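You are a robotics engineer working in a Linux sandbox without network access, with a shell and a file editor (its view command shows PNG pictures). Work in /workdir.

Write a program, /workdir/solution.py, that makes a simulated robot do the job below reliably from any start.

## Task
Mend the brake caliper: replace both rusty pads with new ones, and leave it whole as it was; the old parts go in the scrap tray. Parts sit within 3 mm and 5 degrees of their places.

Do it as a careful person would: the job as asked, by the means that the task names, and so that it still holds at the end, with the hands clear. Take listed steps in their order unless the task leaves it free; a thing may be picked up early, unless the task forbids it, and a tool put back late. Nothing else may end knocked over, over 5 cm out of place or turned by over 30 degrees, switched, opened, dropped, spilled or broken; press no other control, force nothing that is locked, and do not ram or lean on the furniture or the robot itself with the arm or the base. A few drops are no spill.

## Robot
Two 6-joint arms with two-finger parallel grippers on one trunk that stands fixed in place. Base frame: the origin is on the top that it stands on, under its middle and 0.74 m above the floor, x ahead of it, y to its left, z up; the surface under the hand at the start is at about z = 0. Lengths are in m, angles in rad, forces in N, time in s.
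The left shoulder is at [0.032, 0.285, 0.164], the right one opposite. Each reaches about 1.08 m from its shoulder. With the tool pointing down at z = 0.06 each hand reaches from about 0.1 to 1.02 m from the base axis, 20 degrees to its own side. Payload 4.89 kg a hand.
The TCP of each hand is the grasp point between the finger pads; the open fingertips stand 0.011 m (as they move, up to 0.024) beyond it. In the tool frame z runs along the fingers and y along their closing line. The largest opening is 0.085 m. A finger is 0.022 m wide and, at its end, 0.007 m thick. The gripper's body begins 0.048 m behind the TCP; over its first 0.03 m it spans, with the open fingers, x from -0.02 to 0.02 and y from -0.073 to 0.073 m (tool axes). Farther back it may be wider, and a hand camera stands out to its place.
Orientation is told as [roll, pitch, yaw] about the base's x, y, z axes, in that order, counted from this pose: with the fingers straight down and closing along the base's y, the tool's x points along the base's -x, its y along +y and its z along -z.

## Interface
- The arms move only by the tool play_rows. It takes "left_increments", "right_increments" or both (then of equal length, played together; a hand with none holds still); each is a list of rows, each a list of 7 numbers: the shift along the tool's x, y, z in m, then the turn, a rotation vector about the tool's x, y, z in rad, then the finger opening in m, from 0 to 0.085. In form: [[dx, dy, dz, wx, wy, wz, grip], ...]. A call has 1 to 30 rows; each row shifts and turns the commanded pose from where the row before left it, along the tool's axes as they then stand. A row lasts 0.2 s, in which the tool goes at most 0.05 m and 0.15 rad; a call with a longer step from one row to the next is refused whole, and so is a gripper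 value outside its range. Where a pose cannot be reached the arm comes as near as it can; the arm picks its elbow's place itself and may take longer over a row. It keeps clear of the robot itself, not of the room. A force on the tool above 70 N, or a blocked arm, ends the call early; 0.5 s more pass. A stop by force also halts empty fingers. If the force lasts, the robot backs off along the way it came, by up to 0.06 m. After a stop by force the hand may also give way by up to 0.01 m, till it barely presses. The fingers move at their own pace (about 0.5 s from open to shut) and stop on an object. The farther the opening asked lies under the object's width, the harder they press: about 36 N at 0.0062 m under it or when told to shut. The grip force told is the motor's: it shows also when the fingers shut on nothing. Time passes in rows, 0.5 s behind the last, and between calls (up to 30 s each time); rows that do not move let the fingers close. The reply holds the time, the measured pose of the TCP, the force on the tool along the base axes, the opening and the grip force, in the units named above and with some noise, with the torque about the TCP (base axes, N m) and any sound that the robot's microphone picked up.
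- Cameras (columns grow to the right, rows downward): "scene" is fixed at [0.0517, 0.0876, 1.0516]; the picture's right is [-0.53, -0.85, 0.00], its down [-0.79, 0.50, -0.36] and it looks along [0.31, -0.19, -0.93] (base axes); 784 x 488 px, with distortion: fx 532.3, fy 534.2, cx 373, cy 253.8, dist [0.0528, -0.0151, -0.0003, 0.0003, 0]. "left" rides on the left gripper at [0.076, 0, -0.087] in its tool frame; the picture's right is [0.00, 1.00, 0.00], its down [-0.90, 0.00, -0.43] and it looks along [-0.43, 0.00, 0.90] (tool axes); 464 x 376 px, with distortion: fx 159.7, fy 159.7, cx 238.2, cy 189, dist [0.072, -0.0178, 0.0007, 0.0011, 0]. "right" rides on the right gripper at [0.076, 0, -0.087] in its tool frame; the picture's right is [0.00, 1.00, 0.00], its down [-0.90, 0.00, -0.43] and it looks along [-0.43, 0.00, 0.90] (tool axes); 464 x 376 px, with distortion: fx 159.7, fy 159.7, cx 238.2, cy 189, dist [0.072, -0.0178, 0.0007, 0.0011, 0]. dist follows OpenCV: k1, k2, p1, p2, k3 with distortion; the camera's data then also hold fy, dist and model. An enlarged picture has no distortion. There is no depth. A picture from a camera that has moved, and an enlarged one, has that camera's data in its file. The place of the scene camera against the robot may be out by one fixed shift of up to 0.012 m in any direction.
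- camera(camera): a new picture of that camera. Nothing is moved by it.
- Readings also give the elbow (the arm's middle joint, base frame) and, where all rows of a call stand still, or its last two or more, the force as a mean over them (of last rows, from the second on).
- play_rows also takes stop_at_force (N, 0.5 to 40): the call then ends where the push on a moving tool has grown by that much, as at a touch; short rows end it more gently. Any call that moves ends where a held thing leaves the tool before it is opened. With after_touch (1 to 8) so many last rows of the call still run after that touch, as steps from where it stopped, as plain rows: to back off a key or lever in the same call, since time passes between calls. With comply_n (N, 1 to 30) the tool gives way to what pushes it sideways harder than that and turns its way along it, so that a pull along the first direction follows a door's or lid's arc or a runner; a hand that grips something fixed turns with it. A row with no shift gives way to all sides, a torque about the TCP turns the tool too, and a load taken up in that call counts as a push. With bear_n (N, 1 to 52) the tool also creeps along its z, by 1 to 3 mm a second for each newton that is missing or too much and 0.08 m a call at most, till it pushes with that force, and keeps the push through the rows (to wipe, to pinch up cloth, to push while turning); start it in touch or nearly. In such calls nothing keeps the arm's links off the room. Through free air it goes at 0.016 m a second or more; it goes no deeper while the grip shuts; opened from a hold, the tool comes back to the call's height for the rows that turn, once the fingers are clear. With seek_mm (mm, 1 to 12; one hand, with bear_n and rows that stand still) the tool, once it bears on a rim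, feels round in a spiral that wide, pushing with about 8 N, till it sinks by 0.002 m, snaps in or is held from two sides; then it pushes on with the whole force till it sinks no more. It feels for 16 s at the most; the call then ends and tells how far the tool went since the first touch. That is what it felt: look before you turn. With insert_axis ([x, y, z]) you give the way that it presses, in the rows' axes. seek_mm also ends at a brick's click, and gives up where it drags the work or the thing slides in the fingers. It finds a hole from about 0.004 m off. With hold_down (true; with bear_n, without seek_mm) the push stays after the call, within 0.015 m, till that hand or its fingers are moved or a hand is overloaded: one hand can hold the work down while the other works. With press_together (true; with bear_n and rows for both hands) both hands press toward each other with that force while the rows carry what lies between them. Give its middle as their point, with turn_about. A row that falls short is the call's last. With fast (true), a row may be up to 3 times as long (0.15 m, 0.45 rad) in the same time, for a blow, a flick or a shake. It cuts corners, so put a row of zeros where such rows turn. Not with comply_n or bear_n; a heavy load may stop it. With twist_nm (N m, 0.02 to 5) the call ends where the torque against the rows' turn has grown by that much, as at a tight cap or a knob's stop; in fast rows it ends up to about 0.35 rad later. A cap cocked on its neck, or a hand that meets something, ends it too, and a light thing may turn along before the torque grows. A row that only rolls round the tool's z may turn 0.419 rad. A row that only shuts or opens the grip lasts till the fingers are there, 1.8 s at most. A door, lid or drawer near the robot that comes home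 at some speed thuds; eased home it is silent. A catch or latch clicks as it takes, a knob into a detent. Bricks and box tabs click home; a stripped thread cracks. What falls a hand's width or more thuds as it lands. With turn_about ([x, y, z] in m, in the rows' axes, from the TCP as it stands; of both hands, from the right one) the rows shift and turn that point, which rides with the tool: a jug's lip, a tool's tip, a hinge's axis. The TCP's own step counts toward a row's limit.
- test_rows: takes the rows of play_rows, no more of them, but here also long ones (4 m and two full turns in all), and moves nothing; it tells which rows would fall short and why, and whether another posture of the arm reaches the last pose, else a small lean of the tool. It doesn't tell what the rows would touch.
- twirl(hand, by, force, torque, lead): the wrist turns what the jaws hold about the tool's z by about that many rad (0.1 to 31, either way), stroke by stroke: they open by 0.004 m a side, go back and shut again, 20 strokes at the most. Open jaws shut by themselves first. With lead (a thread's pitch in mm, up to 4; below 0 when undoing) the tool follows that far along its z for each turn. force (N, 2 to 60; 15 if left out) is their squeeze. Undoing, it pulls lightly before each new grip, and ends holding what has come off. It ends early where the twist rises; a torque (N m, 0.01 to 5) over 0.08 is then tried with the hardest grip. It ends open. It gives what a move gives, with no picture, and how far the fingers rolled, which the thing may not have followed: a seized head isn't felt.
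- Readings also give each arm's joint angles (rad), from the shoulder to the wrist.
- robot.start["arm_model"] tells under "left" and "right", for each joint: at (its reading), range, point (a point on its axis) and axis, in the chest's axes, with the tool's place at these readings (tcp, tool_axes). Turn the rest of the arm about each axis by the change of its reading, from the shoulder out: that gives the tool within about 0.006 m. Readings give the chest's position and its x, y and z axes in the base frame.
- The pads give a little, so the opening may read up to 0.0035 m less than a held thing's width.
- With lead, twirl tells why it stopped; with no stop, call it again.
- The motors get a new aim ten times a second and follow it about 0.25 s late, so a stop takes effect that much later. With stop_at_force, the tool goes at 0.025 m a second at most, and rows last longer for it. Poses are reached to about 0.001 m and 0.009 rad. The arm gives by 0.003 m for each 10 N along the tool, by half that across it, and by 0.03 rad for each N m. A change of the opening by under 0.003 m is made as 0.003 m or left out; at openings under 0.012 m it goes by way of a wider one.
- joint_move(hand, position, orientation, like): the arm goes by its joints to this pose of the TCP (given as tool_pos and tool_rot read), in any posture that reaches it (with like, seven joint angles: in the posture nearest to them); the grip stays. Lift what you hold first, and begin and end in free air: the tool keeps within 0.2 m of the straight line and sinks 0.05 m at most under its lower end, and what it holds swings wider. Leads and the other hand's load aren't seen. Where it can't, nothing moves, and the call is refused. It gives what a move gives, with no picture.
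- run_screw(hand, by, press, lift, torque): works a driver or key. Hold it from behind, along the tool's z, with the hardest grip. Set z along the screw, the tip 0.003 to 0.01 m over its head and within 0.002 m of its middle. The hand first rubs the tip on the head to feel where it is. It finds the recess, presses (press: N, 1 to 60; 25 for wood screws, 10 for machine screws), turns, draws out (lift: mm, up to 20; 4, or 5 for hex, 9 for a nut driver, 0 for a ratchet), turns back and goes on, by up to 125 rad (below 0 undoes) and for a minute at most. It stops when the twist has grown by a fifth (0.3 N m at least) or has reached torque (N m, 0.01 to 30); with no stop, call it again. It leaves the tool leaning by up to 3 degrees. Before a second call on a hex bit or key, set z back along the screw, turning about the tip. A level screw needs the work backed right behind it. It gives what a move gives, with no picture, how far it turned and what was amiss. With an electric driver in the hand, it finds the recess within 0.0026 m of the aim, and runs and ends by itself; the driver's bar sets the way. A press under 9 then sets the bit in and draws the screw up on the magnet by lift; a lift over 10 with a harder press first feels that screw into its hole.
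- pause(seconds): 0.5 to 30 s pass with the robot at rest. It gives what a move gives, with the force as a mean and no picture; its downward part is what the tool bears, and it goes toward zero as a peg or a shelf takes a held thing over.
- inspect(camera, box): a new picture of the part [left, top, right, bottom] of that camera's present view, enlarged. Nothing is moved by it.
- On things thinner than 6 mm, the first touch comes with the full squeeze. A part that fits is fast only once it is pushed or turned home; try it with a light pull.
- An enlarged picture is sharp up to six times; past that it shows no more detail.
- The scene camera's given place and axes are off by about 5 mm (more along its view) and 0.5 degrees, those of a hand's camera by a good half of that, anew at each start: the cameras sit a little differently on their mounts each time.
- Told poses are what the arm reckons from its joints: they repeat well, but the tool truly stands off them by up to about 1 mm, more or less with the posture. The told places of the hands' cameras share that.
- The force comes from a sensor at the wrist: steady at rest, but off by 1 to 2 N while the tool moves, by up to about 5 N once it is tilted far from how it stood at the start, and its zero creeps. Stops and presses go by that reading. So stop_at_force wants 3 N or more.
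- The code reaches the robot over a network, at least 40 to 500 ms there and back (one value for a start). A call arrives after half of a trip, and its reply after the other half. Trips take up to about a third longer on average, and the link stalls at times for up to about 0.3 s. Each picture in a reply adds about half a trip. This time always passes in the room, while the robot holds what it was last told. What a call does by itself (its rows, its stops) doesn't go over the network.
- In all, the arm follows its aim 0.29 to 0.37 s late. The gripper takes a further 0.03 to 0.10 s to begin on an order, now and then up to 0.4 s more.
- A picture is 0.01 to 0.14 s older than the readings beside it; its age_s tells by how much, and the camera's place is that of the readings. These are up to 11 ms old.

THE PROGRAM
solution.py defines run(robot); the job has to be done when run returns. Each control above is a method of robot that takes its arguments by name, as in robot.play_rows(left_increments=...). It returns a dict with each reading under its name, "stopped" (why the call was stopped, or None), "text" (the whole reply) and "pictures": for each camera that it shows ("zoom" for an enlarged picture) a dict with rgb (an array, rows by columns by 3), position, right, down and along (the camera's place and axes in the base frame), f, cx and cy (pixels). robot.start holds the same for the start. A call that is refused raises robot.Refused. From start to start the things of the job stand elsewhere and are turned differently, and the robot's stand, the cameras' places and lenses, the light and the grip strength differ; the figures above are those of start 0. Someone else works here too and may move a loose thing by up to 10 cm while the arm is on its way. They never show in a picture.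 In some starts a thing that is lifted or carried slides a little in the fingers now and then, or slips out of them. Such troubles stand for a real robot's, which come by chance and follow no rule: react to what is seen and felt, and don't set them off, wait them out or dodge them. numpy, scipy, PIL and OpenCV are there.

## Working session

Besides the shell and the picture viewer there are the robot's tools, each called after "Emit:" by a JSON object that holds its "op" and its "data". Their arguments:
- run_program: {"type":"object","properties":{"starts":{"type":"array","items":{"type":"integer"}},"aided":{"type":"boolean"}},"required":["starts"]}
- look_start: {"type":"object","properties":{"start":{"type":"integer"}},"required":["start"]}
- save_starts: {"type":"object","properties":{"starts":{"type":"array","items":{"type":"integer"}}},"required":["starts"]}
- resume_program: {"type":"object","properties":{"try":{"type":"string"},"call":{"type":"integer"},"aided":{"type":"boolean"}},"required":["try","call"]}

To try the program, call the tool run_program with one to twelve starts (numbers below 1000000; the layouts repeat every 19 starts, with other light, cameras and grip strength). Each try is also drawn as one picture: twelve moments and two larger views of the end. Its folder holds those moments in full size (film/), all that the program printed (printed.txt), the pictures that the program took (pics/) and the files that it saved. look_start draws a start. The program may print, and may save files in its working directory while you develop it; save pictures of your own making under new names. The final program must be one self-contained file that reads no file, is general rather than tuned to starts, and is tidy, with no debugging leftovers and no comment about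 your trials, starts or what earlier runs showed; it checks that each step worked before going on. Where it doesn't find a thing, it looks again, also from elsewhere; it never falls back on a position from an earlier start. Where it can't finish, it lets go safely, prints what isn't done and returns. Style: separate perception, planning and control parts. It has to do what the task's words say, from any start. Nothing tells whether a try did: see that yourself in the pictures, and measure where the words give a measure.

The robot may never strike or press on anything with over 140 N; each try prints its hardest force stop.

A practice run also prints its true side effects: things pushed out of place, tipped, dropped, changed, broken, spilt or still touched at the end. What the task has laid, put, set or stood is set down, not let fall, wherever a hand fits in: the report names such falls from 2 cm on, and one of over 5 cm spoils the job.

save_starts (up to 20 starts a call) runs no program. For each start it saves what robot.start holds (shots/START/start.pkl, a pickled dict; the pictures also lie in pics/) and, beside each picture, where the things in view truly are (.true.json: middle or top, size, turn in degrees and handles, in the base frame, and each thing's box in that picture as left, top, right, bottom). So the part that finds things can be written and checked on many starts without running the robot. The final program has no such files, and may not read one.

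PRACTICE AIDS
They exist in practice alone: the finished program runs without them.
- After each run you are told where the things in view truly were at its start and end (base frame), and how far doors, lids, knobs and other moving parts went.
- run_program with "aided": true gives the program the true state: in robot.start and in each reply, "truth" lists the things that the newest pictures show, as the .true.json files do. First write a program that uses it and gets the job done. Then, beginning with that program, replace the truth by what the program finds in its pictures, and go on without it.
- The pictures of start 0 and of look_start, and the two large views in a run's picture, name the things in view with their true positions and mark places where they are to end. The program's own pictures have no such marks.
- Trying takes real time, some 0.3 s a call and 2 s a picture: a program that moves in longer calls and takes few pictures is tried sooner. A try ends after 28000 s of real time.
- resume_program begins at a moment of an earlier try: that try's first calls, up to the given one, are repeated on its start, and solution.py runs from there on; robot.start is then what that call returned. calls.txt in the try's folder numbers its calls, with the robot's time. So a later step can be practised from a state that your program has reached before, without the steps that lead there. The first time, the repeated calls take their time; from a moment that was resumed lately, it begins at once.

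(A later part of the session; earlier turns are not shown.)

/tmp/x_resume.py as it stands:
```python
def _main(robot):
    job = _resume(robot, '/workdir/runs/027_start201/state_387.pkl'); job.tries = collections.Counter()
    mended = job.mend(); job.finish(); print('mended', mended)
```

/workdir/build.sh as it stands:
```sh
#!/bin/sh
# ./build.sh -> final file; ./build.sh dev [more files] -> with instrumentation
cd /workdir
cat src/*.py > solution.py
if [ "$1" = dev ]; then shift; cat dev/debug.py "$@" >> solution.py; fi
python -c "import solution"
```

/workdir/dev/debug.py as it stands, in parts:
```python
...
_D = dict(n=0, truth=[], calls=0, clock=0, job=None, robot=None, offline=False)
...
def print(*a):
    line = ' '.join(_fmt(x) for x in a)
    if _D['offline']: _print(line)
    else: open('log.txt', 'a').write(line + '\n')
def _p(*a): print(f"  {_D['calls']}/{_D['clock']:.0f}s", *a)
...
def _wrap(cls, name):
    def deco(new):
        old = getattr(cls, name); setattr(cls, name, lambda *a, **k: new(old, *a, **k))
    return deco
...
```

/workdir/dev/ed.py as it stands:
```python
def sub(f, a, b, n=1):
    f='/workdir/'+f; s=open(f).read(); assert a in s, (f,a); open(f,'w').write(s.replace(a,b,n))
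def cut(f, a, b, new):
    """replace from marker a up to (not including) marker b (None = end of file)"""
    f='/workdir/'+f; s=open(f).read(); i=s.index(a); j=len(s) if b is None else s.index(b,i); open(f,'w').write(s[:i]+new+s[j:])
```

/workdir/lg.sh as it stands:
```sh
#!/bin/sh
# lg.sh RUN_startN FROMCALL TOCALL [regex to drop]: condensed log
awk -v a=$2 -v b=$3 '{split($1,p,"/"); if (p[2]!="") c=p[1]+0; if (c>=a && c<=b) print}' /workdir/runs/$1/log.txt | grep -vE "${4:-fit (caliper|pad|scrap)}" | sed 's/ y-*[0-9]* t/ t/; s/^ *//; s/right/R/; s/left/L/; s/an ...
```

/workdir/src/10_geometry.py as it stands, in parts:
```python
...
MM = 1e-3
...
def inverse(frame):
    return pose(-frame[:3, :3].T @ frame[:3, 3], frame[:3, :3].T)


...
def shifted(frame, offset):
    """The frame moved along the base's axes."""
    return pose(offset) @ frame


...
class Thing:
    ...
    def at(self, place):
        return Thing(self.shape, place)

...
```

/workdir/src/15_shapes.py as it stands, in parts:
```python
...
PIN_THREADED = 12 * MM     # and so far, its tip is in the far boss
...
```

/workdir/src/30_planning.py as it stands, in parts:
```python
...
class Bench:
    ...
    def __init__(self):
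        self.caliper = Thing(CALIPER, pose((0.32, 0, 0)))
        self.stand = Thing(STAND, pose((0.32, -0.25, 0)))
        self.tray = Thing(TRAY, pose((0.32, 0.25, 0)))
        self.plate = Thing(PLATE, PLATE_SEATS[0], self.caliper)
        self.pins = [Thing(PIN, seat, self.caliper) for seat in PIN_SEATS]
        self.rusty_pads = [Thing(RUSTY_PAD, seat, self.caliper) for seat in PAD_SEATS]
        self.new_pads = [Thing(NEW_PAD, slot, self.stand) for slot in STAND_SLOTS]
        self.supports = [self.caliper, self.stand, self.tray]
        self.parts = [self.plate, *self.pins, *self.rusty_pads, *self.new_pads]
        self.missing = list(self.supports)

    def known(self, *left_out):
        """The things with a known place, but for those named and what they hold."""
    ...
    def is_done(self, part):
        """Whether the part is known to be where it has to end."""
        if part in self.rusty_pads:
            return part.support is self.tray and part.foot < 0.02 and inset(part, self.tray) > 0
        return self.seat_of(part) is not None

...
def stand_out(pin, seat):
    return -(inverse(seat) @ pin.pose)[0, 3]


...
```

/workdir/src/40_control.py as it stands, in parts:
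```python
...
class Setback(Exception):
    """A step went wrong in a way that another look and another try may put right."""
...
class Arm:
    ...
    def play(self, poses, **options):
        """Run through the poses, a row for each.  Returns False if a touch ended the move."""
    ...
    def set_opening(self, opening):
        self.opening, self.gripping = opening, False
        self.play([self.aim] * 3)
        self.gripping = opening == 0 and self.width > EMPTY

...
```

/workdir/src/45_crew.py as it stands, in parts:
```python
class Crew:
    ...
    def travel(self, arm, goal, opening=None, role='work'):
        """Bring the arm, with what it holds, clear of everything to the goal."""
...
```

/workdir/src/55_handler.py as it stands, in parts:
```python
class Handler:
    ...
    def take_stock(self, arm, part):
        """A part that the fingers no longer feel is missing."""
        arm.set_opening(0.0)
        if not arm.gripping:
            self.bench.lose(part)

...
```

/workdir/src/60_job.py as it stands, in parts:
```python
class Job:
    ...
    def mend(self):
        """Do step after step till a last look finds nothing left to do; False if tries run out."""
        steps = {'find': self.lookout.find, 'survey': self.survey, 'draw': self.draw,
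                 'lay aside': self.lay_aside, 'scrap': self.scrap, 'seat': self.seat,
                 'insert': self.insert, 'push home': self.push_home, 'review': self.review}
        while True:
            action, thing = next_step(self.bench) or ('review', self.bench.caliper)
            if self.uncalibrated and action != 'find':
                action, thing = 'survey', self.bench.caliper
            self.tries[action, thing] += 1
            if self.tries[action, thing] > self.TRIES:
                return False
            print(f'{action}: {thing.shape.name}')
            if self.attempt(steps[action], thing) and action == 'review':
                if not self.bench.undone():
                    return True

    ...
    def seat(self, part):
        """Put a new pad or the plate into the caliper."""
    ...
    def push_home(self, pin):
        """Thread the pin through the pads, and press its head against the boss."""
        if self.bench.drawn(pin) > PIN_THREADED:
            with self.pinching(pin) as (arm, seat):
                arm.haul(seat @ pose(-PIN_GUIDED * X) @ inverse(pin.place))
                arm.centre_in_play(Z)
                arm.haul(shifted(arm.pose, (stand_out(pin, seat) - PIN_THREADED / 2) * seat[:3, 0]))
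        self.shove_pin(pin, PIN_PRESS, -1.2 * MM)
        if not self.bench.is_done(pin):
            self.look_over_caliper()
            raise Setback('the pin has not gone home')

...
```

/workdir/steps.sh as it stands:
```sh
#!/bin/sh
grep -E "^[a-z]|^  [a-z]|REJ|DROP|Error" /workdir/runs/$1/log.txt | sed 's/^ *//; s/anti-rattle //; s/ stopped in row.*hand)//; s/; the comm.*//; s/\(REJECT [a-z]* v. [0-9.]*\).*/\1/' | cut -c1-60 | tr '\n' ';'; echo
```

```bash
cd /workdir && awk '/^push home/{n++} /^review/{n=0} n>=2' runs/036_start413/log.txt | grep -vE "fit (pad|new|anti|rusty|scrap|caliper v1)|jaws [12]|left" | cut -c1-110 | sed 's/^ *//'; echo; awk '/^push home/{n++} n>=1 && n<=2' runs/036_start414/log.txt | grep -vE "fit (pad|new|anti|rusty|scrap|caliper)|jaws [12]|left" | cut -c1-110 | sed 's/^ *//'
```

```text
push home: pin
335/678s fit caliper v2 0.94/0.98 [381.9 39.1 0] [0 0 -0.2] 
335/678s fit pin v2 0.74/0.72 [-125.1 26.7 114.2] [0 -3.2 -0.4] 
342/690s right jaws 0>12.1 29N [-130.4 26.7 133] [0.4 -3.6 179.4] F [0.7 0.3 0.5]
345/696s haul [0.3 -0.3 0.1] w12.1 [-86.8 26.3 138.2] [0 1.1 180.1] F [-18.6 -1 -1.9]
350/704s touch right [295.1 65.7 142.8] F [-0.3 -1.1 -1.4]
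352/708s touch right [294.9 65.5 135.2] F [0.6 0.2 -0.2]
356/714s haul [0.3 -0.5 -0.3] w12.1 [-61.7 26.3 138] [0.1 0.9 179.8] F [-18.8 -0.3 1.4]
365/725s fit caliper v2 0.95/0.96 [382.9 39.2 0] [0 0 -0.3] 
365/725s fit pin v2 0.67/0.52 [-63.2 25.8 119.8] [0 2 0.6] 
368/733s right jaws 0>0.0 22N [-85.7 25.7 137.8] [0.2 0 179.7] F [0.6 0.1 0.5]
371/737s touch right [301.7 65.5 137.7] F [0.5 0.2 0.2]
371/737s haul [13 0 -1.1] w0.0 [-81.3 25.9 137.7] [-0.1 0.4 179.8] F [0.5 0.2 0.2]
373/739s right jaws 0>0.0 21N [-86.1 25.7 137.4] [-0.1 -0.1 179.8] F [0.7 0.4 0.2]
377/744s fit caliper v2 0.92/0.97 [383.6 39.4 0] [0 0 -0.2] 
377/744s fit pin v2 0.71/0.71 [-62 25.6 120.9] [0 5.3 1.5] 
386/755s fit pin v2 0.68/0.68 [-50.4 -25.8 119.6] [0 2.4 -1.3] 
388/755s fit pin v2 0.79/0.85 [-63.3 25.9 118.1] [0 -1.7 0] 
the pin has not gone home
push home: pin
405/789s fit caliper v2 0.91/0.97 [383.9 39.3 0] [0 0 -0.3] 
405/789s fit pin v2 0.66/0.49 [-61.9 26 119.8] [0 1.8 0.2] 
412/801s right jaws 0>11.7 29N [-66.5 25.8 137.9] [0.4 0.2 179.6] F [-2.2 0.6 0.7]
417/808s haul [1 0.2 -0.4] w11.7 [-87.5 25.8 138.7] [0.5 -0.7 179.6] F [11.5 1.2 1.5]
422/815s touch right [296.9 65.6 141.8] F [0.9 -0.3 -0.6]
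429/826s haul [-0.5 -0.1 -0.5] w11.7 [-61.1 25.8 137] [-0.2 0.9 179.7] F [-19.7 -0.8 1.8]
438/838s fit caliper v2 0.91/0.95 [384 39.4 0] [0 0 -0.4] 
438/838s fit pin v2 0.73/0.49 [-63.2 25.9 119.6] [0 1.4 0.3] 
441/845s right jaws 0>0.0 21N [-85.5 25.6 137.2] [-0.1 -0.1 179.6] F [0 0.3 0.2]
444/849s touch right [303.2 65.8 137.2] F [0.3 0.2 -0.1]
444/849s haul [12.6 0.1 -0.6] w0.0 [-80.9 25.8 137.2] [-0.2 0.5 179.7] F [0.3 0.2 -0.1]
446/852s right jaws 0>0.0 22N [-85 26 137.7] [-0.2 0.5 179.7] F [0.7 -0.1 -0.4]
450/856s fit caliper v2 0.92/0.97 [386.1 39.4 0] [0 0 -0.2] 
450/856s fit pin v2 0.75/0.80 [-61.9 25.5 120.8] [0 5.1 1.4] 
459/868s fit pin v2 0.68/0.69 [-50.5 -26.4 119.3] [0 1 1.7] 
461/868s fit pin v2 0.76/0.75 [-62.8 26 118.5] [0 -1.4 -0.1] 
the pin has not gone home
push home: pin
477/904s right jaws 0>0.0 21N [-85.9 26 136.9] [0 0.3 179.7] F [0.6 0.3 0.1]
482/911s haul [0.2 0.2 -0.2] w0.0 [-68.5 25.8 136.8] [-0.1 1.3 179.9] F [-23.9 -0.5 4.9]
484/914s right jaws 0>0.0 21N [-72.8 25.9 137.1] [0 1.4 179.9] F [0.2 0.2 -0.5]
488/919s fit caliper v2 0.91/0.96 [387.4 39.3 0] [0 0 -0.2] 
488/919s fit pin v2 0.65/0.59 [-49.9 25.8 120.3] [0 5.5 1.2] 

push home: pin
286/573s fit pin v2 0.78/0.77 [-128.3 -26.6 110] [0 -5.6 0.4] 
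292/585s right jaws 0>11.9 23N [-134.2 -26 129] [0.1 -5.6 180.3] F [0.6 0.1 0.4]
295/590s touch right [278.1 -86 138.3] F [5.4 0.7 -3.1]
295/590s haul [15.4 0 0] w5.5 [-101.9 -26 138.3] [0 0.6 180] F [5.4 0.7 -3.1]
303/605s haul [-0.1 -0.1 -0.3] w5.5 [-61.4 -25.9 138.7] [-0.2 0.8 180.1] F [-15.3 -0.6 0.2]
311/614s fit pin v2 0.81/0.79 [-123.6 -26.6 118.5] [0 -0.4 0.5] 
314/622s right jaws 0>0.0 19N [-146.1 -27 136.1] [0 0 180] F [0.2 0.9 0]
318/629s touch right [278.5 -85.3 136.1] F [0 0.5 -0.1]
318/629s haul [33.4 -0.2 0.5] w0.0 [-101.7 -25.9 136.1] [-0.2 0.4 180.1] F [0 0.5 -0.1]
320/632s right jaws 0>0.0 20N [-105.6 -26.3 136.8] [0.1 0 180.1] F [-0.3 0.5 -0.6]
324/636s fit pin v2 0.79/0.73 [-80.5 -25.9 117.2] [0 -2.6 -0.1] 
333/648s fit pin v2 0.77/0.78 [-80 -26 116.7] [0 -3.6 0] 
335/648s fit pin v2 0.81/0.80 [-127 26.8 113.9] [0 -3.2 -0.5] 
the pin has not gone home
push home: pin
352/679s fit pin v2 0.76/0.64 [-80.4 -25.8 116.5] [0 -3.9 -0.2] 
359/691s right jaws 0>11.6 24N [-86.6 -25.8 135.4] [0 -3.8 179.4] F [0.2 -0.1 1.7]
363/696s haul [-0.9 -0.2 0.1] w11.6 [-85.6 -25.8 138.2] [0 -0.6 179.6] F [10 -0.2 -0.1]
366/700s touch right [294.8 -86.1 141.9] F [0.5 0.4 -1.9]
368/703s touch right [294.6 -85.5 135] F [1 0.7 0.1]
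374/711s haul [-2.5 0.2 -0.5] w5.5 [-58.8 -26 137.7] [0.1 -0.3 179.6] F [7.9 0 -0.8]
383/722s fit pin v2 0.83/0.80 [-80.4 -25.5 117.7] [0 -2.1 -0.5] 
386/729s right jaws 0>0.0 19N [-102.7 -25.8 135.1] [-0.1 -0.1 179.6] F [-0.2 0.4 0]
390/736s haul [0.2 0.3 -0.6] w0.0 [-68.5 -26.3 137.2] [-0.2 1.1 179.7] F [-20.1 -0.4 2.8]
392/739s right jaws 0>0.0 19N [-71.9 -27.1 137.3] [-0.6 1.2 179.6] F [0.1 0.7 -0.3]
396/743s fit pin v2 0.68/0.59 [-50.8 -26 118.3] [0 -3 0.1] 
```

```bash
cd /workdir && PYTHONPATH=dev python - <<'E'
from ed import *
sub('src/60_job.py', '(stand_out(pin, seat) - PIN_THREADED / 2) * seat[:3, 0]', '(stand_out(pin, seat) - 2 * MM) * seat[:3, 0]')
sub('src/30_planning.py', '''        self.missing = list(self.supports)
''', '''        self.missing = list(self.supports)
        self.fallen = set()   # parts that have slipped out of a hand and are yet to be put in place
''')
sub('src/30_planning.py', '''        """Whether the part is known to be where it has to end."""
''', '''        """Whether the part is known to be where it has to end, and has not just fallen there."""
        if part in self.fallen:
            return False
''')
sub('src/55_handler.py', '''        """A part that the fingers no longer feel is missing."""
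        arm.set_opening(0.0)
        if not arm.gripping:
''', '''        """A part that the fingers no longer feel has fallen, and is missing."""
        arm.set_opening(0.0)
        if not arm.gripping:
            self.bench.fallen.add(part)
''')
sub('src/60_job.py', '''            print(f'{action}: {thing.shape.name}')
''', '''            if action != 'find':
                self.bench.fallen.discard(thing)
            print(f'{action}: {thing.shape.name}')
''')
E
cat dev/x_drop.py; cat resume.sh; ls runs/036_start411/state_* | xargs -n1 basename | tr '\n' ' '
```

```text
_DROPS = {'anti-rattle plate': 1, 'rusty pad': 1, 'new pad': 1, 'pin': 1}
@_wrap(Arm, 'fly')
def _(old, s, corners):
    load = _D['job'].crew.load(s)
    if load is not None and load.shape is not PIN and _DROPS.get(load.shape.name) and apart(s.aim, corners[-1])[0] > 0.12:
        _DROPS[load.shape.name] -= 1
        share = np.random.default_rng(int(_D['clock'] * 10)).uniform(0.15, 0.8)
        old(s, [corners[0], between(corners[0], corners[1], share, s.sign)])
        _p('DROP', load.shape.name, share); s.opening = s.width + 0.012; s.play([s.aim] * 3); s.opening = 0.0
        raise Setback('dropped')
    old(s, corners)
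@_wrap(Handler, 'leave')
def _(old, s, arm, part, rest=None):
    if part.shape is PIN and _DROPS.get('pin'):
        _DROPS['pin'] -= 1; _p('DROP pin')
        arm.slide(shifted(arm.aim, -0.02 * X))
    old(s, arm, part, rest)
#!/bin/sh
# resume.sh RUN_startN CALL [extra files]: dev build that goes on from a saved state
cd /workdir
cat > /tmp/x_resume.py <<F
def _main(robot):
    job = _resume(robot, '/workdir/runs/$1/state_$(printf %03d $2).pkl'); job.tries = collections.Counter()
    mended = job.mend(); job.finish(); print('mended', mended)
F
shift; shift
./build.sh dev /tmp/x_resume.py "$@"
state_000.pkl state_004.pkl state_007.pkl state_010.pkl state_031.pkl state_061.pkl state_092.pkl state_117.pkl state_144.pkl state_169.pkl state_199.pkl state_230.pkl state_260.pkl state_315.pkl state_371.pkl state_395.pkl state_396.pkl state_397.pkl 
```

```bash
cd /workdir && cat > dev/x_tray.py <<'E'
_LEFT = [1, 0, 1]
@_wrap(Handler, 'set_down')
def _(old, s, arm, part, goal):
    if _LEFT and _LEFT.pop(0):
        s.crew.travel(arm, shifted(goal.pose @ inverse(part.place), 0.09 * Z + 0.4 * (s.bench.tray.centre - part.at(goal.rest).centre) * (1, 1, 0)))
        _p('DROP'); arm.opening = arm.width + 0.006; arm.gripping = False; arm.play([arm.aim] * 5); arm.opening = 0.0
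        raise Setback('dropped')
    old(s, arm, part, goal)
_ns = next_step
def next_step(bench):
    bench.__dict__.setdefault('fallen', set())
    step = _ns(bench)
    if step and step[0] == 'seat': _D['job'].tries[step] = 99
    return step
E
./resume.sh 036_start411 117 dev/x_tray.py
```

```text
(no output)
```

Emit:
{"op": "resume_program", "data": {"try": "036_start411", "call": 117, "aided": true}}

```text
start 411: the program ran to its end; ended at 488 s after 115 calls; force stops 0; side effects: none; picture: runs/037_start411/film.png
truly, at the start (base frame, m): new blue pad middle [0.463, -0.339, 0.054], turned -123.0 degrees; new blue pad middle [0.414, -0.307, 0.054], turned 57.0 degrees; anti-rattle plate middle [0.38, -0.06, 0.123], turned -90.0 degrees; retaining pin middle [0.374, -0.034, 0.119], turned -90.0 degrees; retaining pin middle [0.374, -0.086, 0.119], turned -90.0 degrees; rusty pad middle [0.403, -0.06, 0.096], turned -90.0 degrees; rusty pad middle [0.357, -0.06, 0.096], turned 90.0 degrees; scrap tray inside top [0.365, 0.195, 0.004], turned -90.0 degrees; leaflet middle [0.64, -0.084, 0.133], turned -92.0 degrees; pad stand middle [0.439, -0.323, 0.017], turned -123.0 degrees; four-piston caliper middle [0.38, -0.06, 0.065], turned -90.0 degrees; scrap tray middle [0.365, 0.195, 0.014], turned -90.0 degrees
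truly, at the end (base frame, m): new blue pad middle [0.463, -0.339, 0.054], turned -123.0 degrees; new blue pad middle [0.414, -0.307, 0.054], turned 57.0 degrees; anti-rattle plate middle [0.3, -0.25, 0.011], turned 0.0 degrees; retaining pin middle [0.298, -0.033, 0.114], turned -91.0 degrees; retaining pin middle [0.299, -0.086, 0.118], turned -90.0 degrees; rusty pad middle [0.366, 0.23, 0.012], turned 0.0 degrees; rusty pad middle [0.365, 0.151, 0.008], turned 0.0 degrees; scrap tray inside top [0.366, 0.193, 0.004], turned -90.0 degrees; leaflet middle [0.64, -0.084, 0.133], turned -92.0 degrees; pad stand middle [0.439, -0.323, 0.017], turned -123.0 degrees
dropped | dropped | the fingers did not get hold of the rusty pad | mended False
```

```bash
cd /workdir && ./lg.sh 037_start411 0 999 | cut -c1-110
```

```text
scrap: rusty pad
123/259s fit rusty v2 0.74/0.88 [-24 0.4 50.9] [0 0 0.1] err [1.2 -0.3 0.9] t0
130/271s L jaws 0>4.9 24N [-24.3 1.4 140.8] [0.2 -0.1 -90.1] F [0.1 1 1.5]
136/287s DROP
dropped
138/291s L jaws 0>0.0 21N [-1.8 225.5 161.7] [0 41.8 -89.5] F [-0.6 0.1 0.4]
find: rusty pad
146/304s fit rusty v3 0.94/0.96 [-46.1 266.2 9.2] [-6.3 88.9 4.6] err [1 0 0.4] t90
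scrap: rusty pad
152/319s fit rusty v2 0.93/0.97 [-44.5 266 7.8] [-6.2 88.9 4.5] err [2.6 -0.4 -1] t90
156/327s L jaws 0>75.9 26N [-14.6 269.7 19.5] [-0.6 -1 6.7] F [-1.2 1.3 8]
163/350s touch L [366.1 164.4 20.2] F [0.3 0.3 -1.3]
164/351s L jaws 85>85.1 0N [-15.3 225.1 20.1] [0.1 -0.1 -90.4] F [0.1 0.4 0.5]
169/359s fit rusty v2 0.96/0.95 [-15 257.7 9.5] [69.4 69.2 -69.4] err [0.1 -0.1 0] t90
scrap: rusty pad
174/365s fit rusty v2 0.75/0.95 [24.2 0.1 50.5] [0 0 -179.8] err [0.4 -0.7 0.5] t0
181/378s L jaws 0>4.9 24N [24 0.4 140.8] [0.1 -0.2 -90] F [0 -0.2 0.3]
187/394s DROP
dropped
189/397s L jaws 0>0.0 21N [-0.5 282.8 162] [0 42 -90.2] F [-0.1 -0.1 -0.2]
find: rusty pad
197/410s fit rusty v3 0.85/0.95 [-2.2 270.5 6.4] [-74.9 -45.3 -99.4] err [1.4 -0.6 1.2] t74
scrap: rusty pad
203/426s fit rusty v2 0.87/0.90 [-2.5 270.7 7] [-74.9 -42.5 -97.4] err [1.1 -0.6 2.3] t74
207/435s L jaws 0>70.7 26N [10.3 292.2 30.4] [15.6 -5.3 -118.3] F [-2.7 -2.2 10.1]
208/437s L jaws 85>85.1 0N [10.3 292.2 30.3] [15.6 -5.2 -118.3] F [-0.4 0.8 0.7]
the fingers did not get hold of the rusty pad
scrap: rusty pad
214/445s fit rusty v2 0.86/0.90 [-4.7 272.2 6] [-75.3 -42.2 -97.9] err [1.4 -0.4 1.3] t74
218/455s L jaws 0>75.9 26N [11.1 299.1 23.1] [-11 8.7 -118.5] F [-0.4 -0.3 1.1]
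225/474s touch L [366.4 208.5 45.4] F [-0.2 0.5 -1.4]
226/476s L jaws 85>85.1 0N [-15.2 269.1 45.5] [17.9 0 -90.4] F [0 0.3 0.9]
231/483s fit rusty v2 0.86/0.95 [-15.4 245.2 17.1] [-74.3 -73.8 -66.4] err [0.5 0.4 1.4] t95
mended False
232/488s END cpu 19s wall 194s
```

```bash
cd /workdir && ./build.sh dev && cp solution.py bak/s038.py; df -h . | tail -1; du -sh runs
```

```text
/dev/vda        252G  5.9G   76G   8% /
4.4G	runs
```

Emit:
{"op": "run_program", "data": {"starts": [413,500,501,502,503,504,505,506,507,508,509,510], "aided": false}}

```text
start 413: the program ran to its end; ended at 840 s after 429 calls; force stops 0; side effects: none; picture: runs/038_start413/film.png
truly, at the start (base frame, m): new blue pad middle [0.381, -0.176, 0.054], turned -85.0 degrees; new blue pad middle [0.323, -0.181, 0.054], turned 95.0 degrees; anti-rattle plate middle [0.38, 0.04, 0.123], turned -90.0 degrees; retaining pin middle [0.374, 0.066, 0.119], turned -90.0 degrees; retaining pin middle [0.374, 0.014, 0.119], turned -90.0 degrees; rusty pad middle [0.403, 0.04, 0.096], turned -90.0 degrees; rusty pad middle [0.357, 0.04, 0.096], turned 90.0 degrees; scrap tray inside top [0.365, 0.295, 0.004], turned -90.0 degrees; leaflet middle [0.614, -0.029, 0.133], turned -80.0 degrees; pad stand middle [0.352, -0.178, 0.017], turned -85.0 degrees; four-piston caliper middle [0.38, 0.04, 0.065], turned -90.0 degrees; scrap tray middle [0.365, 0.295, 0.014], turned -90.0 degrees
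truly, at the end (base frame, m): new blue pad middle [0.4, 0.04, 0.096], turned -90.0 degrees; new blue pad middle [0.364, 0.041, 0.096], turned 90.0 degrees; anti-rattle plate middle [0.383, 0.039, 0.123], turned 89.0 degrees; retaining pin middle [0.376, 0.066, 0.12], turned -90.0 degrees; retaining pin middle [0.376, 0.014, 0.12], turned -91.0 degrees; rusty pad middle [0.4, 0.335, 0.012], turned -1.0 degrees; rusty pad middle [0.336, 0.266, 0.008], turned 180.0 degrees; scrap tray inside top [0.365, 0.295, 0.004], turned -90.0 degrees; leaflet middle [0.614, -0.029, 0.133], turned -80.0 degrees; scrap tray middle [0.365, 0.295, 0.014], turned -90.0 degrees
the new pad has shifted in the fingers | the right arm stopped in row 6 (right hand): the held thing  | The caliper is mended.

start 500: the program ran to its end; ended at 934 s after 402 calls; force stops 0; side effects: none; picture: runs/038_start500/film.png
truly, at the start (base frame, m): new blue pad middle [0.388, -0.231, 0.054], turned -110.0 degrees; new blue pad middle [0.334, -0.21, 0.054], turned 70.0 degrees; anti-rattle plate middle [0.28, -0.01, 0.123], turned -90.0 degrees; retaining pin middle [0.274, 0.016, 0.119], turned -90.0 degrees; retaining pin middle [0.274, -0.036, 0.119], turned -90.0 degrees; rusty pad middle [0.303, -0.01, 0.096], turned -90.0 degrees; rusty pad middle [0.257, -0.01, 0.096], turned 90.0 degrees; scrap tray inside top [0.265, 0.245, 0.004], turned -90.0 degrees; leaflet middle [0.574, -0.011, 0.133], turned -90.0 degrees; pad stand middle [0.361, -0.221, 0.017], turned -110.0 degrees; four-piston caliper middle [0.28, -0.01, 0.065], turned -90.0 degrees; scrap tray middle [0.265, 0.245, 0.014], turned -90.0 degrees
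truly, at the end (base frame, m): new blue pad middle [0.299, -0.011, 0.096], turned -90.0 degrees; new blue pad middle [0.263, -0.01, 0.096], turned 90.0 degrees; anti-rattle plate middle [0.28, -0.01, 0.123], turned -90.0 degrees; retaining pin middle [0.275, 0.016, 0.12], turned -90.0 degrees; retaining pin middle [0.275, -0.036, 0.12], turned -90.0 degrees; rusty pad middle [0.259, 0.295, 0.008], turned -89.0 degrees; rusty pad middle [0.265, 0.192, 0.008], turned 90.0 degrees; scrap tray inside top [0.265, 0.245, 0.004], turned -90.0 degrees; leaflet middle [0.574, -0.011, 0.133], turned -90.0 degrees; pad stand middle [0.36, -0.22, 0.017], turned -110.0 degrees
The caliper is mended.

start 501: the program ran to its end; ended at 933 s after 502 calls; force stops 0; side effects: none; picture: runs/038_start501/film.png
truly, at the start (base frame, m): new blue pad middle [0.395, -0.234, 0.054], turned -111.0 degrees; new blue pad middle [0.34, -0.213, 0.054], turned 69.0 degrees; anti-rattle plate middle [0.33, 0.04, 0.123], turned -90.0 degrees; retaining pin middle [0.324, 0.066, 0.119], turned -90.0 degrees; retaining pin middle [0.324, 0.014, 0.119], turned -90.0 degrees; rusty pad middle [0.353, 0.04, 0.096], turned -90.0 degrees; rusty pad middle [0.307, 0.04, 0.096], turned 90.0 degrees; scrap tray inside top [0.315, 0.295, 0.004], turned -90.0 degrees; leaflet middle [0.569, 0.147, 0.133], turned -89.0 degrees; pad stand middle [0.367, -0.224, 0.017], turned -111.0 degrees; four-piston caliper middle [0.33, 0.04, 0.065], turned -90.0 degrees
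truly, at the end (base frame, m): new blue pad middle [0.35, 0.039, 0.096], turned -90.0 degrees; new blue pad middle [0.314, 0.04, 0.096], turned 90.0 degrees; anti-rattle plate middle [0.332, 0.04, 0.123], turned -90.0 degrees; retaining pin middle [0.326, 0.066, 0.12], turned -90.0 degrees; retaining pin middle [0.326, 0.014, 0.119], turned -91.0 degrees; rusty pad middle [0.349, 0.336, 0.012], turned -2.0 degrees; rusty pad middle [0.285, 0.27, 0.008], turned 180.0 degrees; scrap tray inside top [0.315, 0.295, 0.004], turned -90.0 degrees; leaflet middle [0.569, 0.147, 0.133], turned -89.0 degrees; pad stand middle [0.365, -0.223, 0.017], turned -110.0 degrees
the right arm stopped in row 12 (right hand): the held thing | the right arm stopped in row 12 (right hand): the held thing | the pin has not gone home | The caliper is mended.

start 502: the program ran to its end; ended at 772 s after 406 calls; force stops 0; side effects: none; picture: runs/038_start502/film.png
truly, at the start (base frame, m): new blue pad middle [0.326, -0.285, 0.054], turned -94.0 degrees; new blue pad middle [0.268, -0.282, 0.054], turned 86.0 degrees; anti-rattle plate middle [0.38, -0.06, 0.123], turned -90.0 degrees; retaining pin middle [0.374, -0.034, 0.119], turned -90.0 degrees; retaining pin middle [0.374, -0.086, 0.119], turned -90.0 degrees; rusty pad middle [0.403, -0.06, 0.096], turned -90.0 degrees; rusty pad middle [0.357, -0.06, 0.096], turned 90.0 degrees; scrap tray inside top [0.365, 0.195, 0.004], turned -90.0 degrees; leaflet middle [0.64, 0.056, 0.133], turned -88.0 degrees; pad stand middle [0.297, -0.283, 0.017], turned -94.0 degrees; four-piston caliper middle [0.38, -0.06, 0.065], turned -90.0 degrees; scrap tray middle [0.365, 0.195, 0.014], turned -90.0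 degrees
truly, at the end (base frame, m): new blue pad middle [0.4, -0.061, 0.096], turned -90.0 degrees; new blue pad middle [0.364, -0.06, 0.096], turned 90.0 degrees; anti-rattle plate middle [0.381, -0.06, 0.123], turned -90.0 degrees; retaining pin middle [0.376, -0.034, 0.12], turned -90.0 degrees; retaining pin middle [0.375, -0.086, 0.12], turned -90.0 degrees; rusty pad middle [0.397, 0.232, 0.008], turned 0.0 degrees; rusty pad middle [0.369, 0.144, 0.008], turned 90.0 degrees; scrap tray inside top [0.365, 0.195, 0.004], turned -90.0 degrees; leaflet middle [0.64, 0.056, 0.133], turned -88.0 degrees
the anti-rattle plate has shifted in the fingers | The caliper is mended.

start 503: the program ran to its end; ended at 820 s after 390 calls; force stops 0; side effects: none; picture: runs/038_start503/film.png
truly, at the start (base frame, m): new blue pad middle [0.379, -0.304, 0.054], turned -78.0 degrees; new blue pad middle [0.323, -0.316, 0.054], turned 102.0 degrees; anti-rattle plate middle [0.38, -0.11, 0.123], turned -90.0 degrees; retaining pin middle [0.374, -0.084, 0.119], turned -90.0 degrees; retaining pin middle [0.374, -0.136, 0.119], turned -90.0 degrees; rusty pad middle [0.403, -0.11, 0.096], turned -90.0 degrees; rusty pad middle [0.357, -0.11, 0.096], turned 90.0 degrees; scrap tray inside top [0.365, 0.145, 0.004], turned -90.0 degrees; four-piston caliper middle [0.38, -0.11, 0.065], turned -90.0 degrees; leaflet middle [0.646, -0.019, 0.133], turned -87.0 degrees; scrap tray middle [0.365, 0.145, 0.014], turned -90.0 degrees; pad stand middle [0.351, -0.31, 0.017], turned -78.0 degrees
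truly, at the end (base frame, m): new blue pad middle [0.399, -0.109, 0.096], turned -90.0 degrees; new blue pad middle [0.363, -0.109, 0.096], turned 90.0 degrees; anti-rattle plate middle [0.381, -0.109, 0.123], turned -90.0 degrees; retaining pin middle [0.375, -0.084, 0.12], turned -90.0 degrees; retaining pin middle [0.374, -0.136, 0.12], turned -90.0 degrees; rusty pad middle [0.397, 0.187, 0.008], turned 0.0 degrees; rusty pad middle [0.377, 0.095, 0.008], turned 90.0 degrees; scrap tray inside top [0.365, 0.145, 0.004], turned -90.0 degrees; leaflet middle [0.646, -0.019, 0.133], turned -87.0 degrees; four-piston caliper middle [0.381, -0.11, 0.065], turned -90.0 degrees; pad stand middle [0.351, -0.31, 0.017], turned -78.0 degrees
The caliper is mended.

start 504: the program ran to its end; ended at 761 s after 398 calls; force stops 0; side effects: none; picture: runs/038_start504/film.png
truly, at the start (base frame, m): new blue pad middle [0.226, -0.187, 0.054], turned -73.0 degrees; new blue pad middle [0.17, -0.204, 0.054], turned 107.0 degrees; anti-rattle plate middle [0.33, 0.04, 0.123], turned -90.0 degrees; retaining pin middle [0.324, 0.066, 0.119], turned -90.0 degrees; retaining pin middle [0.324, 0.014, 0.119], turned -90.0 degrees; rusty pad middle [0.353, 0.04, 0.096], turned -90.0 degrees; rusty pad middle [0.307, 0.04, 0.096], turned 90.0 degrees; scrap tray inside top [0.315, 0.295, 0.004], turned -90.0 degrees; leaflet middle [0.601, 0.088, 0.133], turned -87.0 degrees; scrap tray middle [0.315, 0.295, 0.014], turned -90.0 degrees; four-piston caliper middle [0.33, 0.04, 0.065], turned -90.0 degrees
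truly, at the end (base frame, m): new blue pad middle [0.349, 0.04, 0.096], turned -90.0 degrees; new blue pad middle [0.313, 0.039, 0.096], turned 90.0 degrees; anti-rattle plate middle [0.33, 0.04, 0.123], turned -90.0 degrees; retaining pin middle [0.325, 0.066, 0.12], turned -90.0 degrees; retaining pin middle [0.325, 0.014, 0.12], turned -90.0 degrees; rusty pad middle [0.351, 0.334, 0.012], turned -1.0 degrees; rusty pad middle [0.286, 0.268, 0.008], turned -180.0 degrees; scrap tray inside top [0.315, 0.295, 0.004], turned -90.0 degrees; leaflet middle [0.601, 0.088, 0.133], turned -87.0 degrees
The caliper is mended.

start 505: the program ran to its end; ended at 833 s after 400 calls; force stops 0; side effects: none; picture: runs/038_start505/film.png
truly, at the start (base frame, m): new blue pad middle [0.348, -0.238, 0.054], turned -62.0 degrees; new blue pad middle [0.296, -0.265, 0.054], turned 118.0 degrees; anti-rattle plate middle [0.33, -0.01, 0.123], turned -90.0 degrees; retaining pin middle [0.324, 0.016, 0.119], turned -90.0 degrees; retaining pin middle [0.324, -0.036, 0.119], turned -90.0 degrees; rusty pad middle [0.353, -0.01, 0.096], turned -90.0 degrees; rusty pad middle [0.307, -0.01, 0.096], turned 90.0 degrees; scrap tray inside top [0.315, 0.245, 0.004], turned -90.0 degrees; leaflet middle [0.583, -0.031, 0.133], turned -91.0 degrees; pad stand middle [0.322, -0.252, 0.017], turned -62.0 degrees; four-piston caliper middle [0.33, -0.01, 0.065], turned -90.0 degrees; scrap tray middle [0.315, 0.245, 0.014], turned -90.0 degrees
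truly, at the end (base frame, m): new blue pad middle [0.349, -0.011, 0.096], turned -90.0 degrees; new blue pad middle [0.313, -0.011, 0.096], turned 90.0 degrees; anti-rattle plate middle [0.33, -0.01, 0.123], turned -90.0 degrees; retaining pin middle [0.325, 0.015, 0.12], turned -90.0 degrees; retaining pin middle [0.325, -0.036, 0.12], turned -90.0 degrees; rusty pad middle [0.348, 0.285, 0.012], turned -2.0 degrees; rusty pad middle [0.285, 0.216, 0.008], turned -180.0 degrees; scrap tray inside top [0.315, 0.245, 0.004], turned -90.0 degrees; leaflet middle [0.583, -0.031, 0.133], turned -91.0 degrees
The caliper is mended.

start 506: the program ran to its end; ended at 875 s after 455 calls; force stops 0; side effects: none; picture: runs/038_start506/film.png
truly, at the start (base frame, m): new blue pad middle [0.463, -0.339, 0.054], turned -123.0 degrees; new blue pad middle [0.414, -0.307, 0.054], turned 57.0 degrees; anti-rattle plate middle [0.38, -0.06, 0.123], turned -90.0 degrees; retaining pin middle [0.374, -0.034, 0.119], turned -90.0 degrees; retaining pin middle [0.374, -0.086, 0.119], turned -90.0 degrees; rusty pad middle [0.403, -0.06, 0.096], turned -90.0 degrees; rusty pad middle [0.357, -0.06, 0.096], turned 90.0 degrees; scrap tray inside top [0.365, 0.195, 0.004], turned -90.0 degrees; pad stand middle [0.439, -0.323, 0.017], turned -123.0 degrees; leaflet middle [0.64, -0.084, 0.133], turned -92.0 degrees; scrap tray middle [0.365, 0.195, 0.014], turned -90.0 degrees; four-piston caliper middle [0.38, -0.06, 0.065], turned -90.0 degrees
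truly, at the end (base frame, m): new blue pad middle [0.4, -0.06, 0.096], turned -90.0 degrees; new blue pad middle [0.364, -0.061, 0.096], turned 90.0 degrees; anti-rattle plate middle [0.381, -0.061, 0.123], turned -90.0 degrees; retaining pin middle [0.376, -0.035, 0.119], turned -90.0 degrees; retaining pin middle [0.376, -0.087, 0.12], turned -90.0 degrees; rusty pad middle [0.359, 0.248, 0.008], turned -90.0 degrees; rusty pad middle [0.364, 0.145, 0.008], turned 90.0 degrees; scrap tray inside top [0.365, 0.195, 0.004], turned -90.0 degrees; leaflet middle [0.64, -0.084, 0.133], turned -92.0 degrees; pad stand middle [0.438, -0.323, 0.017], turned -123.0 degrees
the right arm stopped in row 5 (right hand): the held thing  | the right arm stopped in row 12 (right hand): the held thing | The caliper is mended.

start 507: the program ran to its end; ended at 952 s after 404 calls; force stops 0; side effects: none; picture: runs/038_start507/film.png
truly, at the start (base frame, m): new blue pad middle [0.308, -0.295, 0.054], turned -113.0 degrees; new blue pad middle [0.254, -0.272, 0.054], turned 67.0 degrees; anti-rattle plate middle [0.33, -0.06, 0.123], turned -90.0 degrees; retaining pin middle [0.324, -0.034, 0.119], turned -90.0 degrees; retaining pin middle [0.324, -0.086, 0.119], turned -90.0 degrees; rusty pad middle [0.353, -0.06, 0.096], turned -90.0 degrees; rusty pad middle [0.307, -0.06, 0.096], turned 90.0 degrees; scrap tray inside top [0.315, 0.195, 0.004], turned -90.0 degrees; leaflet middle [0.556, -0.068, 0.133], turned -87.0 degrees; four-piston caliper middle [0.33, -0.06, 0.065], turned -90.0 degrees
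truly, at the end (base frame, m): new blue pad middle [0.349, -0.061, 0.096], turned -90.0 degrees; new blue pad middle [0.313, -0.06, 0.096], turned 90.0 degrees; anti-rattle plate middle [0.331, -0.061, 0.123], turned -91.0 degrees; retaining pin middle [0.325, -0.035, 0.12], turned -90.0 degrees; retaining pin middle [0.325, -0.087, 0.12], turned -90.0 degrees; rusty pad middle [0.285, 0.229, 0.008], turned 0.0 degrees; scrap tray inside top [0.315, 0.195, 0.004], turned -90.0 degrees; leaflet middle [0.556, -0.068, 0.133], turned -87.0 degrees
The caliper is mended.

start 508: the program ran to its end; ended at 754 s after 402 calls; force stops 0; side effects: none; picture: runs/038_start508/film.png
truly, at the start (base frame, m): new blue pad middle [0.381, -0.176, 0.054], turned -85.0 degrees; new blue pad middle [0.323, -0.181, 0.054], turned 95.0 degrees; anti-rattle plate middle [0.38, 0.04, 0.123], turned -90.0 degrees; retaining pin middle [0.374, 0.066, 0.119], turned -90.0 degrees; retaining pin middle [0.374, 0.014, 0.119], turned -90.0 degrees; rusty pad middle [0.403, 0.04, 0.096], turned -90.0 degrees; rusty pad middle [0.357, 0.04, 0.096], turned 90.0 degrees; scrap tray inside top [0.365, 0.295, 0.004], turned -90.0 degrees; leaflet middle [0.614, -0.029, 0.133], turned -80.0 degrees; scrap tray middle [0.365, 0.295, 0.014], turned -90.0 degrees; pad stand middle [0.352, -0.178, 0.017], turned -85.0 degrees; four-piston caliper middle [0.38, 0.04, 0.065], turned -90.0 degrees
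truly, at the end (base frame, m): new blue pad middle [0.399, 0.04, 0.096], turned -90.0 degrees; new blue pad middle [0.364, 0.04, 0.096], turned 90.0 degrees; anti-rattle plate middle [0.381, 0.041, 0.123], turned -90.0 degrees; retaining pin middle [0.375, 0.066, 0.12], turned -90.0 degrees; retaining pin middle [0.375, 0.014, 0.12], turned -90.0 degrees; rusty pad middle [0.335, 0.264, 0.011], turned 0.0 degrees; rusty pad middle [0.368, 0.337, 0.008], turned 180.0 degrees; scrap tray inside top [0.365, 0.295, 0.004], turned -90.0 degrees; leaflet middle [0.614, -0.029, 0.133], turned -80.0 degrees; scrap tray middle [0.365, 0.295, 0.014], turned -90.0 degrees
The caliper is mended.

start 509: the program ran to its end; ended at 926 s after 455 calls; force stops 0; side effects: none; picture: runs/038_start509/film.png
truly, at the start (base frame, m): new blue pad middle [0.409, -0.28, 0.054], turned -86.0 degrees; new blue pad middle [0.351, -0.284, 0.054], turned 94.0 degrees; anti-rattle plate middle [0.38, -0.06, 0.123], turned -90.0 degrees; retaining pin middle [0.374, -0.034, 0.119], turned -90.0 degrees; retaining pin middle [0.374, -0.086, 0.119], turned -90.0 degrees; rusty pad middle [0.403, -0.06, 0.096], turned -90.0 degrees; rusty pad middle [0.357, -0.06, 0.096], turned 90.0 degrees; scrap tray inside top [0.365, 0.195, 0.004], turned -90.0 degrees; leaflet middle [0.588, -0.117, 0.133], turned -96.0 degrees; scrap tray middle [0.365, 0.195, 0.014], turned -90.0 degrees; four-piston caliper middle [0.38, -0.06, 0.065], turned -90.0 degrees; pad stand middle [0.38, -0.282, 0.017], turned -86.0 degrees
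truly, at the end (base frame, m): new blue pad middle [0.399, -0.06, 0.096], turned -90.0 degrees; new blue pad middle [0.363, -0.06, 0.096], turned 90.0 degrees; anti-rattle plate middle [0.38, -0.06, 0.123], turned -90.0 degrees; retaining pin middle [0.375, -0.035, 0.12], turned -90.0 degrees; retaining pin middle [0.375, -0.086, 0.12], turned -90.0 degrees; rusty pad middle [0.364, 0.234, 0.008], turned -1.0 degrees; rusty pad middle [0.384, 0.143, 0.008], turned 90.0 degrees; scrap tray inside top [0.365, 0.195, 0.004], turned -90.0 degrees; leaflet middle [0.588, -0.117, 0.133], turned -96.0 degrees; pad stand middle [0.379, -0.282, 0.017], turned -86.0 degrees
the left arm stopped in row 9 (left hand): the held thing le | the rusty pad is not where it was expected | the left arm stopped in row 12 (left hand): the held thing l | The caliper is mended.

start 510: the program ran to its end; ended at 786 s after 394 calls; force stops 0; side effects: none; picture: runs/038_start510/film.png
truly, at the start (base frame, m): new blue pad middle [0.281, -0.298, 0.054], turned -64.0 degrees; new blue pad middle [0.229, -0.323, 0.054], turned 116.0 degrees; anti-rattle plate middle [0.28, -0.06, 0.123], turned -90.0 degrees; retaining pin middle [0.274, -0.034, 0.119], turned -90.0 degrees; retaining pin middle [0.274, -0.086, 0.119], turned -90.0 degrees; rusty pad middle [0.303, -0.06, 0.096], turned -90.0 degrees; rusty pad middle [0.257, -0.06, 0.096], turned 90.0 degrees; scrap tray inside top [0.265, 0.195, 0.004], turned -90.0 degrees; leaflet middle [0.545, -0.095, 0.133], turned -93.0 degrees; pad stand middle [0.255, -0.311, 0.017], turned -64.0 degrees; four-piston caliper middle [0.28, -0.06, 0.065], turned -90.0 degrees; firing order chart middle [0.861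, -0.06, 0.133], turned 90.0 degrees
truly, at the end (base frame, m): new blue pad middle [0.298, -0.059, 0.096], turned -90.0 degrees; new blue pad middle [0.262, -0.06, 0.096], turned 90.0 degrees; anti-rattle plate middle [0.279, -0.059, 0.123], turned -90.0 degrees; retaining pin middle [0.274, -0.034, 0.12], turned -90.0 degrees; retaining pin middle [0.274, -0.086, 0.12], turned -90.0 degrees; rusty pad middle [0.296, 0.227, 0.01], turned 0.0 degrees; rusty pad middle [0.236, 0.168, 0.008], turned -180.0 degrees; scrap tray inside top [0.265, 0.195, 0.004], turned -90.0 degrees; leaflet middle [0.545, -0.095, 0.133], turned -93.0 degrees
The caliper is mended.
```

```bash
cd /workdir; for s in 413 501 502 506 509; do echo -n "$s: "; ./steps.sh 038_start$s | sed 's/^.*survey: caliper;//; s/: the held thing left the tool/ LOST/g'; done; grep -A4 "^review" runs/038_start507/log.txt | cut -c1-90; echo; for d in runs/03[568]_start*; do grep -h " fit " $d/log.txt | awk -v d=$d '{split($5,a,"/"); if (!($3 in m) || a[1]<m[$3]) m[$3]=a[1]} END{printf "%s ", substr(d,15); for (k in m) if (m[k]<0.66) printf "%s=%s ", k, m[k]; printf "| "}'; done
```

```text
413: draw: pin;draw: pin;lay aside: plate;scrap: rusty pad;scrap: rusty pad;seat: new pad;the new pad has shifted in the fingers;seat: new pad;seat: new pad;seat: plate;the right arm LOST;find: plate;seat: plate;push home: pin;push home: pin;review: caliper;
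501: draw: pin;draw: pin;draw: pin;lay aside: plate;the right arm LOST;find: plate;scrap: rusty pad;scrap: rusty pad;seat: new pad;the right arm LOST;find: new pad;seat: new pad;seat: new pad;seat: plate;push home: pin;the pin has not gone home;push home: pin;push home: pin;review: caliper;
502: draw: pin;draw: pin;draw: pin;lay aside: plate;scrap: rusty pad;scrap: rusty pad;seat: new pad;seat: new pad;seat: plate;the plate has shifted in the fingers;seat: plate;push home: pin;push home: pin;review: caliper;
506: draw: pin;draw: pin;the right arm LOST;draw: pin;the right arm LOST;draw: pin;draw: pin;lay aside: plate;scrap: rusty pad;scrap: rusty pad;seat: new pad;seat: new pad;seat: plate;push home: pin;push home: pin;review: caliper;
509: draw: pin;draw: pin;lay aside: plate;scrap: rusty pad;the left arm LOST;find: rusty pad;scrap: rusty pad;166/361s REJECT rusty v2 0.20;the rusty pad is not where it was expected;find: rusty pad;scrap: rusty pad;the left arm LOST;find: rusty pad;197/423s REJECT rusty v3 0.54;scrap: rusty pad;seat: new pad;seat: new pad;seat: plate;push home: pin;push home: pin;review: caliper;
review: caliper
  385/915s fit scrap v2 0.99/0.99 [-16.2 255 0] [0 0 -0.1] 
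  385/915s fit rusty v2 0.95/0.97 [15.1 162 10.2] [-69.5 69.1 69.5] 
  389/921s fit scrap v2 0.96/0.96 [-16.4 254.9 0] [0 0 0] 
  389/921s fit rusty v2 0.95/0.96 [-46.7 335.1 9.4] [69.3 69.2 -69.3] 

400 pin=0.65 | 401 | 402 pin=0.63 | 403 | 404 | 405 pin=0.63 | 406 | 407 | 408 pin=0.65 | 409 | 400 pin=0.63 | 408 rusty=0.57 | 410 pin=0.60 | 411 pin=0.64 | 412 pin=0.63 | 413 pin=0.65 | 414 | 415 | 416 pin=0.65 rusty=0.63 | 417 pin=0.64 | 418 | 413 | 500 pin=0.64 | 501 pin=0.65 | 502 | 503 pin=0.65 rusty=0.55 | 504 | 505 | 506 pin=0.63 | 507 | 508 pin=0.62 | 509 pin=0.59 rusty=0.63 | 510 | 
```

```bash
cd /workdir && grep -HE " fit (rusty v. 0\.(5|6[0-4])|pin v. 0\.(5|6[0-2]))" runs/03[568]_start*/log.txt | sed 's/runs.//; s/.log.txt: *//' | cut -c1-100; cat dev/cases.py | head -50
```

```text
036_start408140/348s fit rusty v3 0.57/0.81 [-24.4 -0.5 50.5] [-0.4 0.3 -0.1] 
036_start410305/603s fit pin v2 0.60/0.48 [-58.6 -26.4 117.1] [0 -4.4 1.1] 
036_start416146/310s fit rusty v3 0.63/0.78 [-24.1 0.1 51] [-0.5 -0.2 0.1] 
038_start503143/324s fit rusty v2 0.55/0.41 [36.2 205.6 8.1] [-2.9 -90 3.4] 
038_start508394/741s fit pin v2 0.62/0.58 [-51 -26.4 119] [0 -0.2 1.8] 
038_start509203/436s fit rusty v3 0.63/0.84 [25.8 -0.1 50.6] [3.4 0 -179.9] 
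038_start509447/912s fit pin v2 0.59/0.55 [-50.6 -26 119] [0 0.2 -0.2] 
"""usage: cases.py RUNGLOB shape-prefix [-v]  : re-run pickled follow_* cases offline"""
import sys,glob,time; sys.path.insert(0,'/workdir')
import numpy as np, solution as S
from multiprocessing import Pool
S._D['offline']=True
def one(f):
    lk,t,views,a,truth=S._load(f)
    if not t.shape.name.startswith(sys.argv[2]) or not lk.crew.right.lens.mount.any(): return
    kind=f.split('case_')[1].split('_',1)[1][:-4]; t0=time.process_time(); ok=True; hand=lk.bench.in_hand(t)
    try: r=getattr(lk,kind)(t,views,*a); ok=kind!='pinpoint' or r is not None
    except S.Setback: ok=False
    ev,g,l=S._D['fit']; m,x=S._true(g,truth)
    if x is None: return
    tag='hand' if hand else ('in' if lk.bench.drawn(g)<.015 else 'out') if t.shape is S.PIN else (t.support.shape.name if t.support else 'bench')
    return f,tag,ok,l,S.edge_share(g,ev.views,ev.others),(m-x['centre'])*1e3,time.process_time()-t0
if __name__=='__main__':
    fs=sorted(f for f in glob.glob(f'/workdir/runs/{sys.argv[1]}/case_*.pkl') if 'mount' not in f)
    R=[r for r in Pool().map(one,fs,4) if r]
    for tag in sorted({r[1] for r in R}):
        Q=[r for r in R if r[1]==tag]; L=np.array([r[3] for r in Q]); E=np.array([r[5] for r in Q])
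        print(f'{sys.argv[2]} {tag}: n={len(Q)} rej={sum(not r[2] for r in Q)} like',np.percentile(L,[0,10,50]).round(2),'err med',np.median(E,0).round(1),'sd',E.std(0).round(1),'max',np.abs(E).max(0).round(1),f'{max(r[6] for r in Q):.1f}s')
        if '-v' in sys.argv:
            for r in sorted(Q,key=lambda r:r[3])[:3]+sorted(Q,key=lambda r:-np.abs(r[5]).max())[:2]: print('   ',r[0][14:-4],round(r[3],2),round(r[4],2),r[5].round(1))
```

```bash
cd /workdir && python - <<'E'
import cv2,glob,numpy as np
fs=[sorted(glob.glob(p))[-1] for p in ('runs/038_start503/fit_143_*','runs/038_start509/fit_447_*','runs/036_start410/fit_305_*')]
ims=[cv2.imread(f) for f in fs]
cv2.imwrite('/tmp/m.png',np.vstack([i[:,:800] for i in ims]))
E
```

```text
(no output)
```

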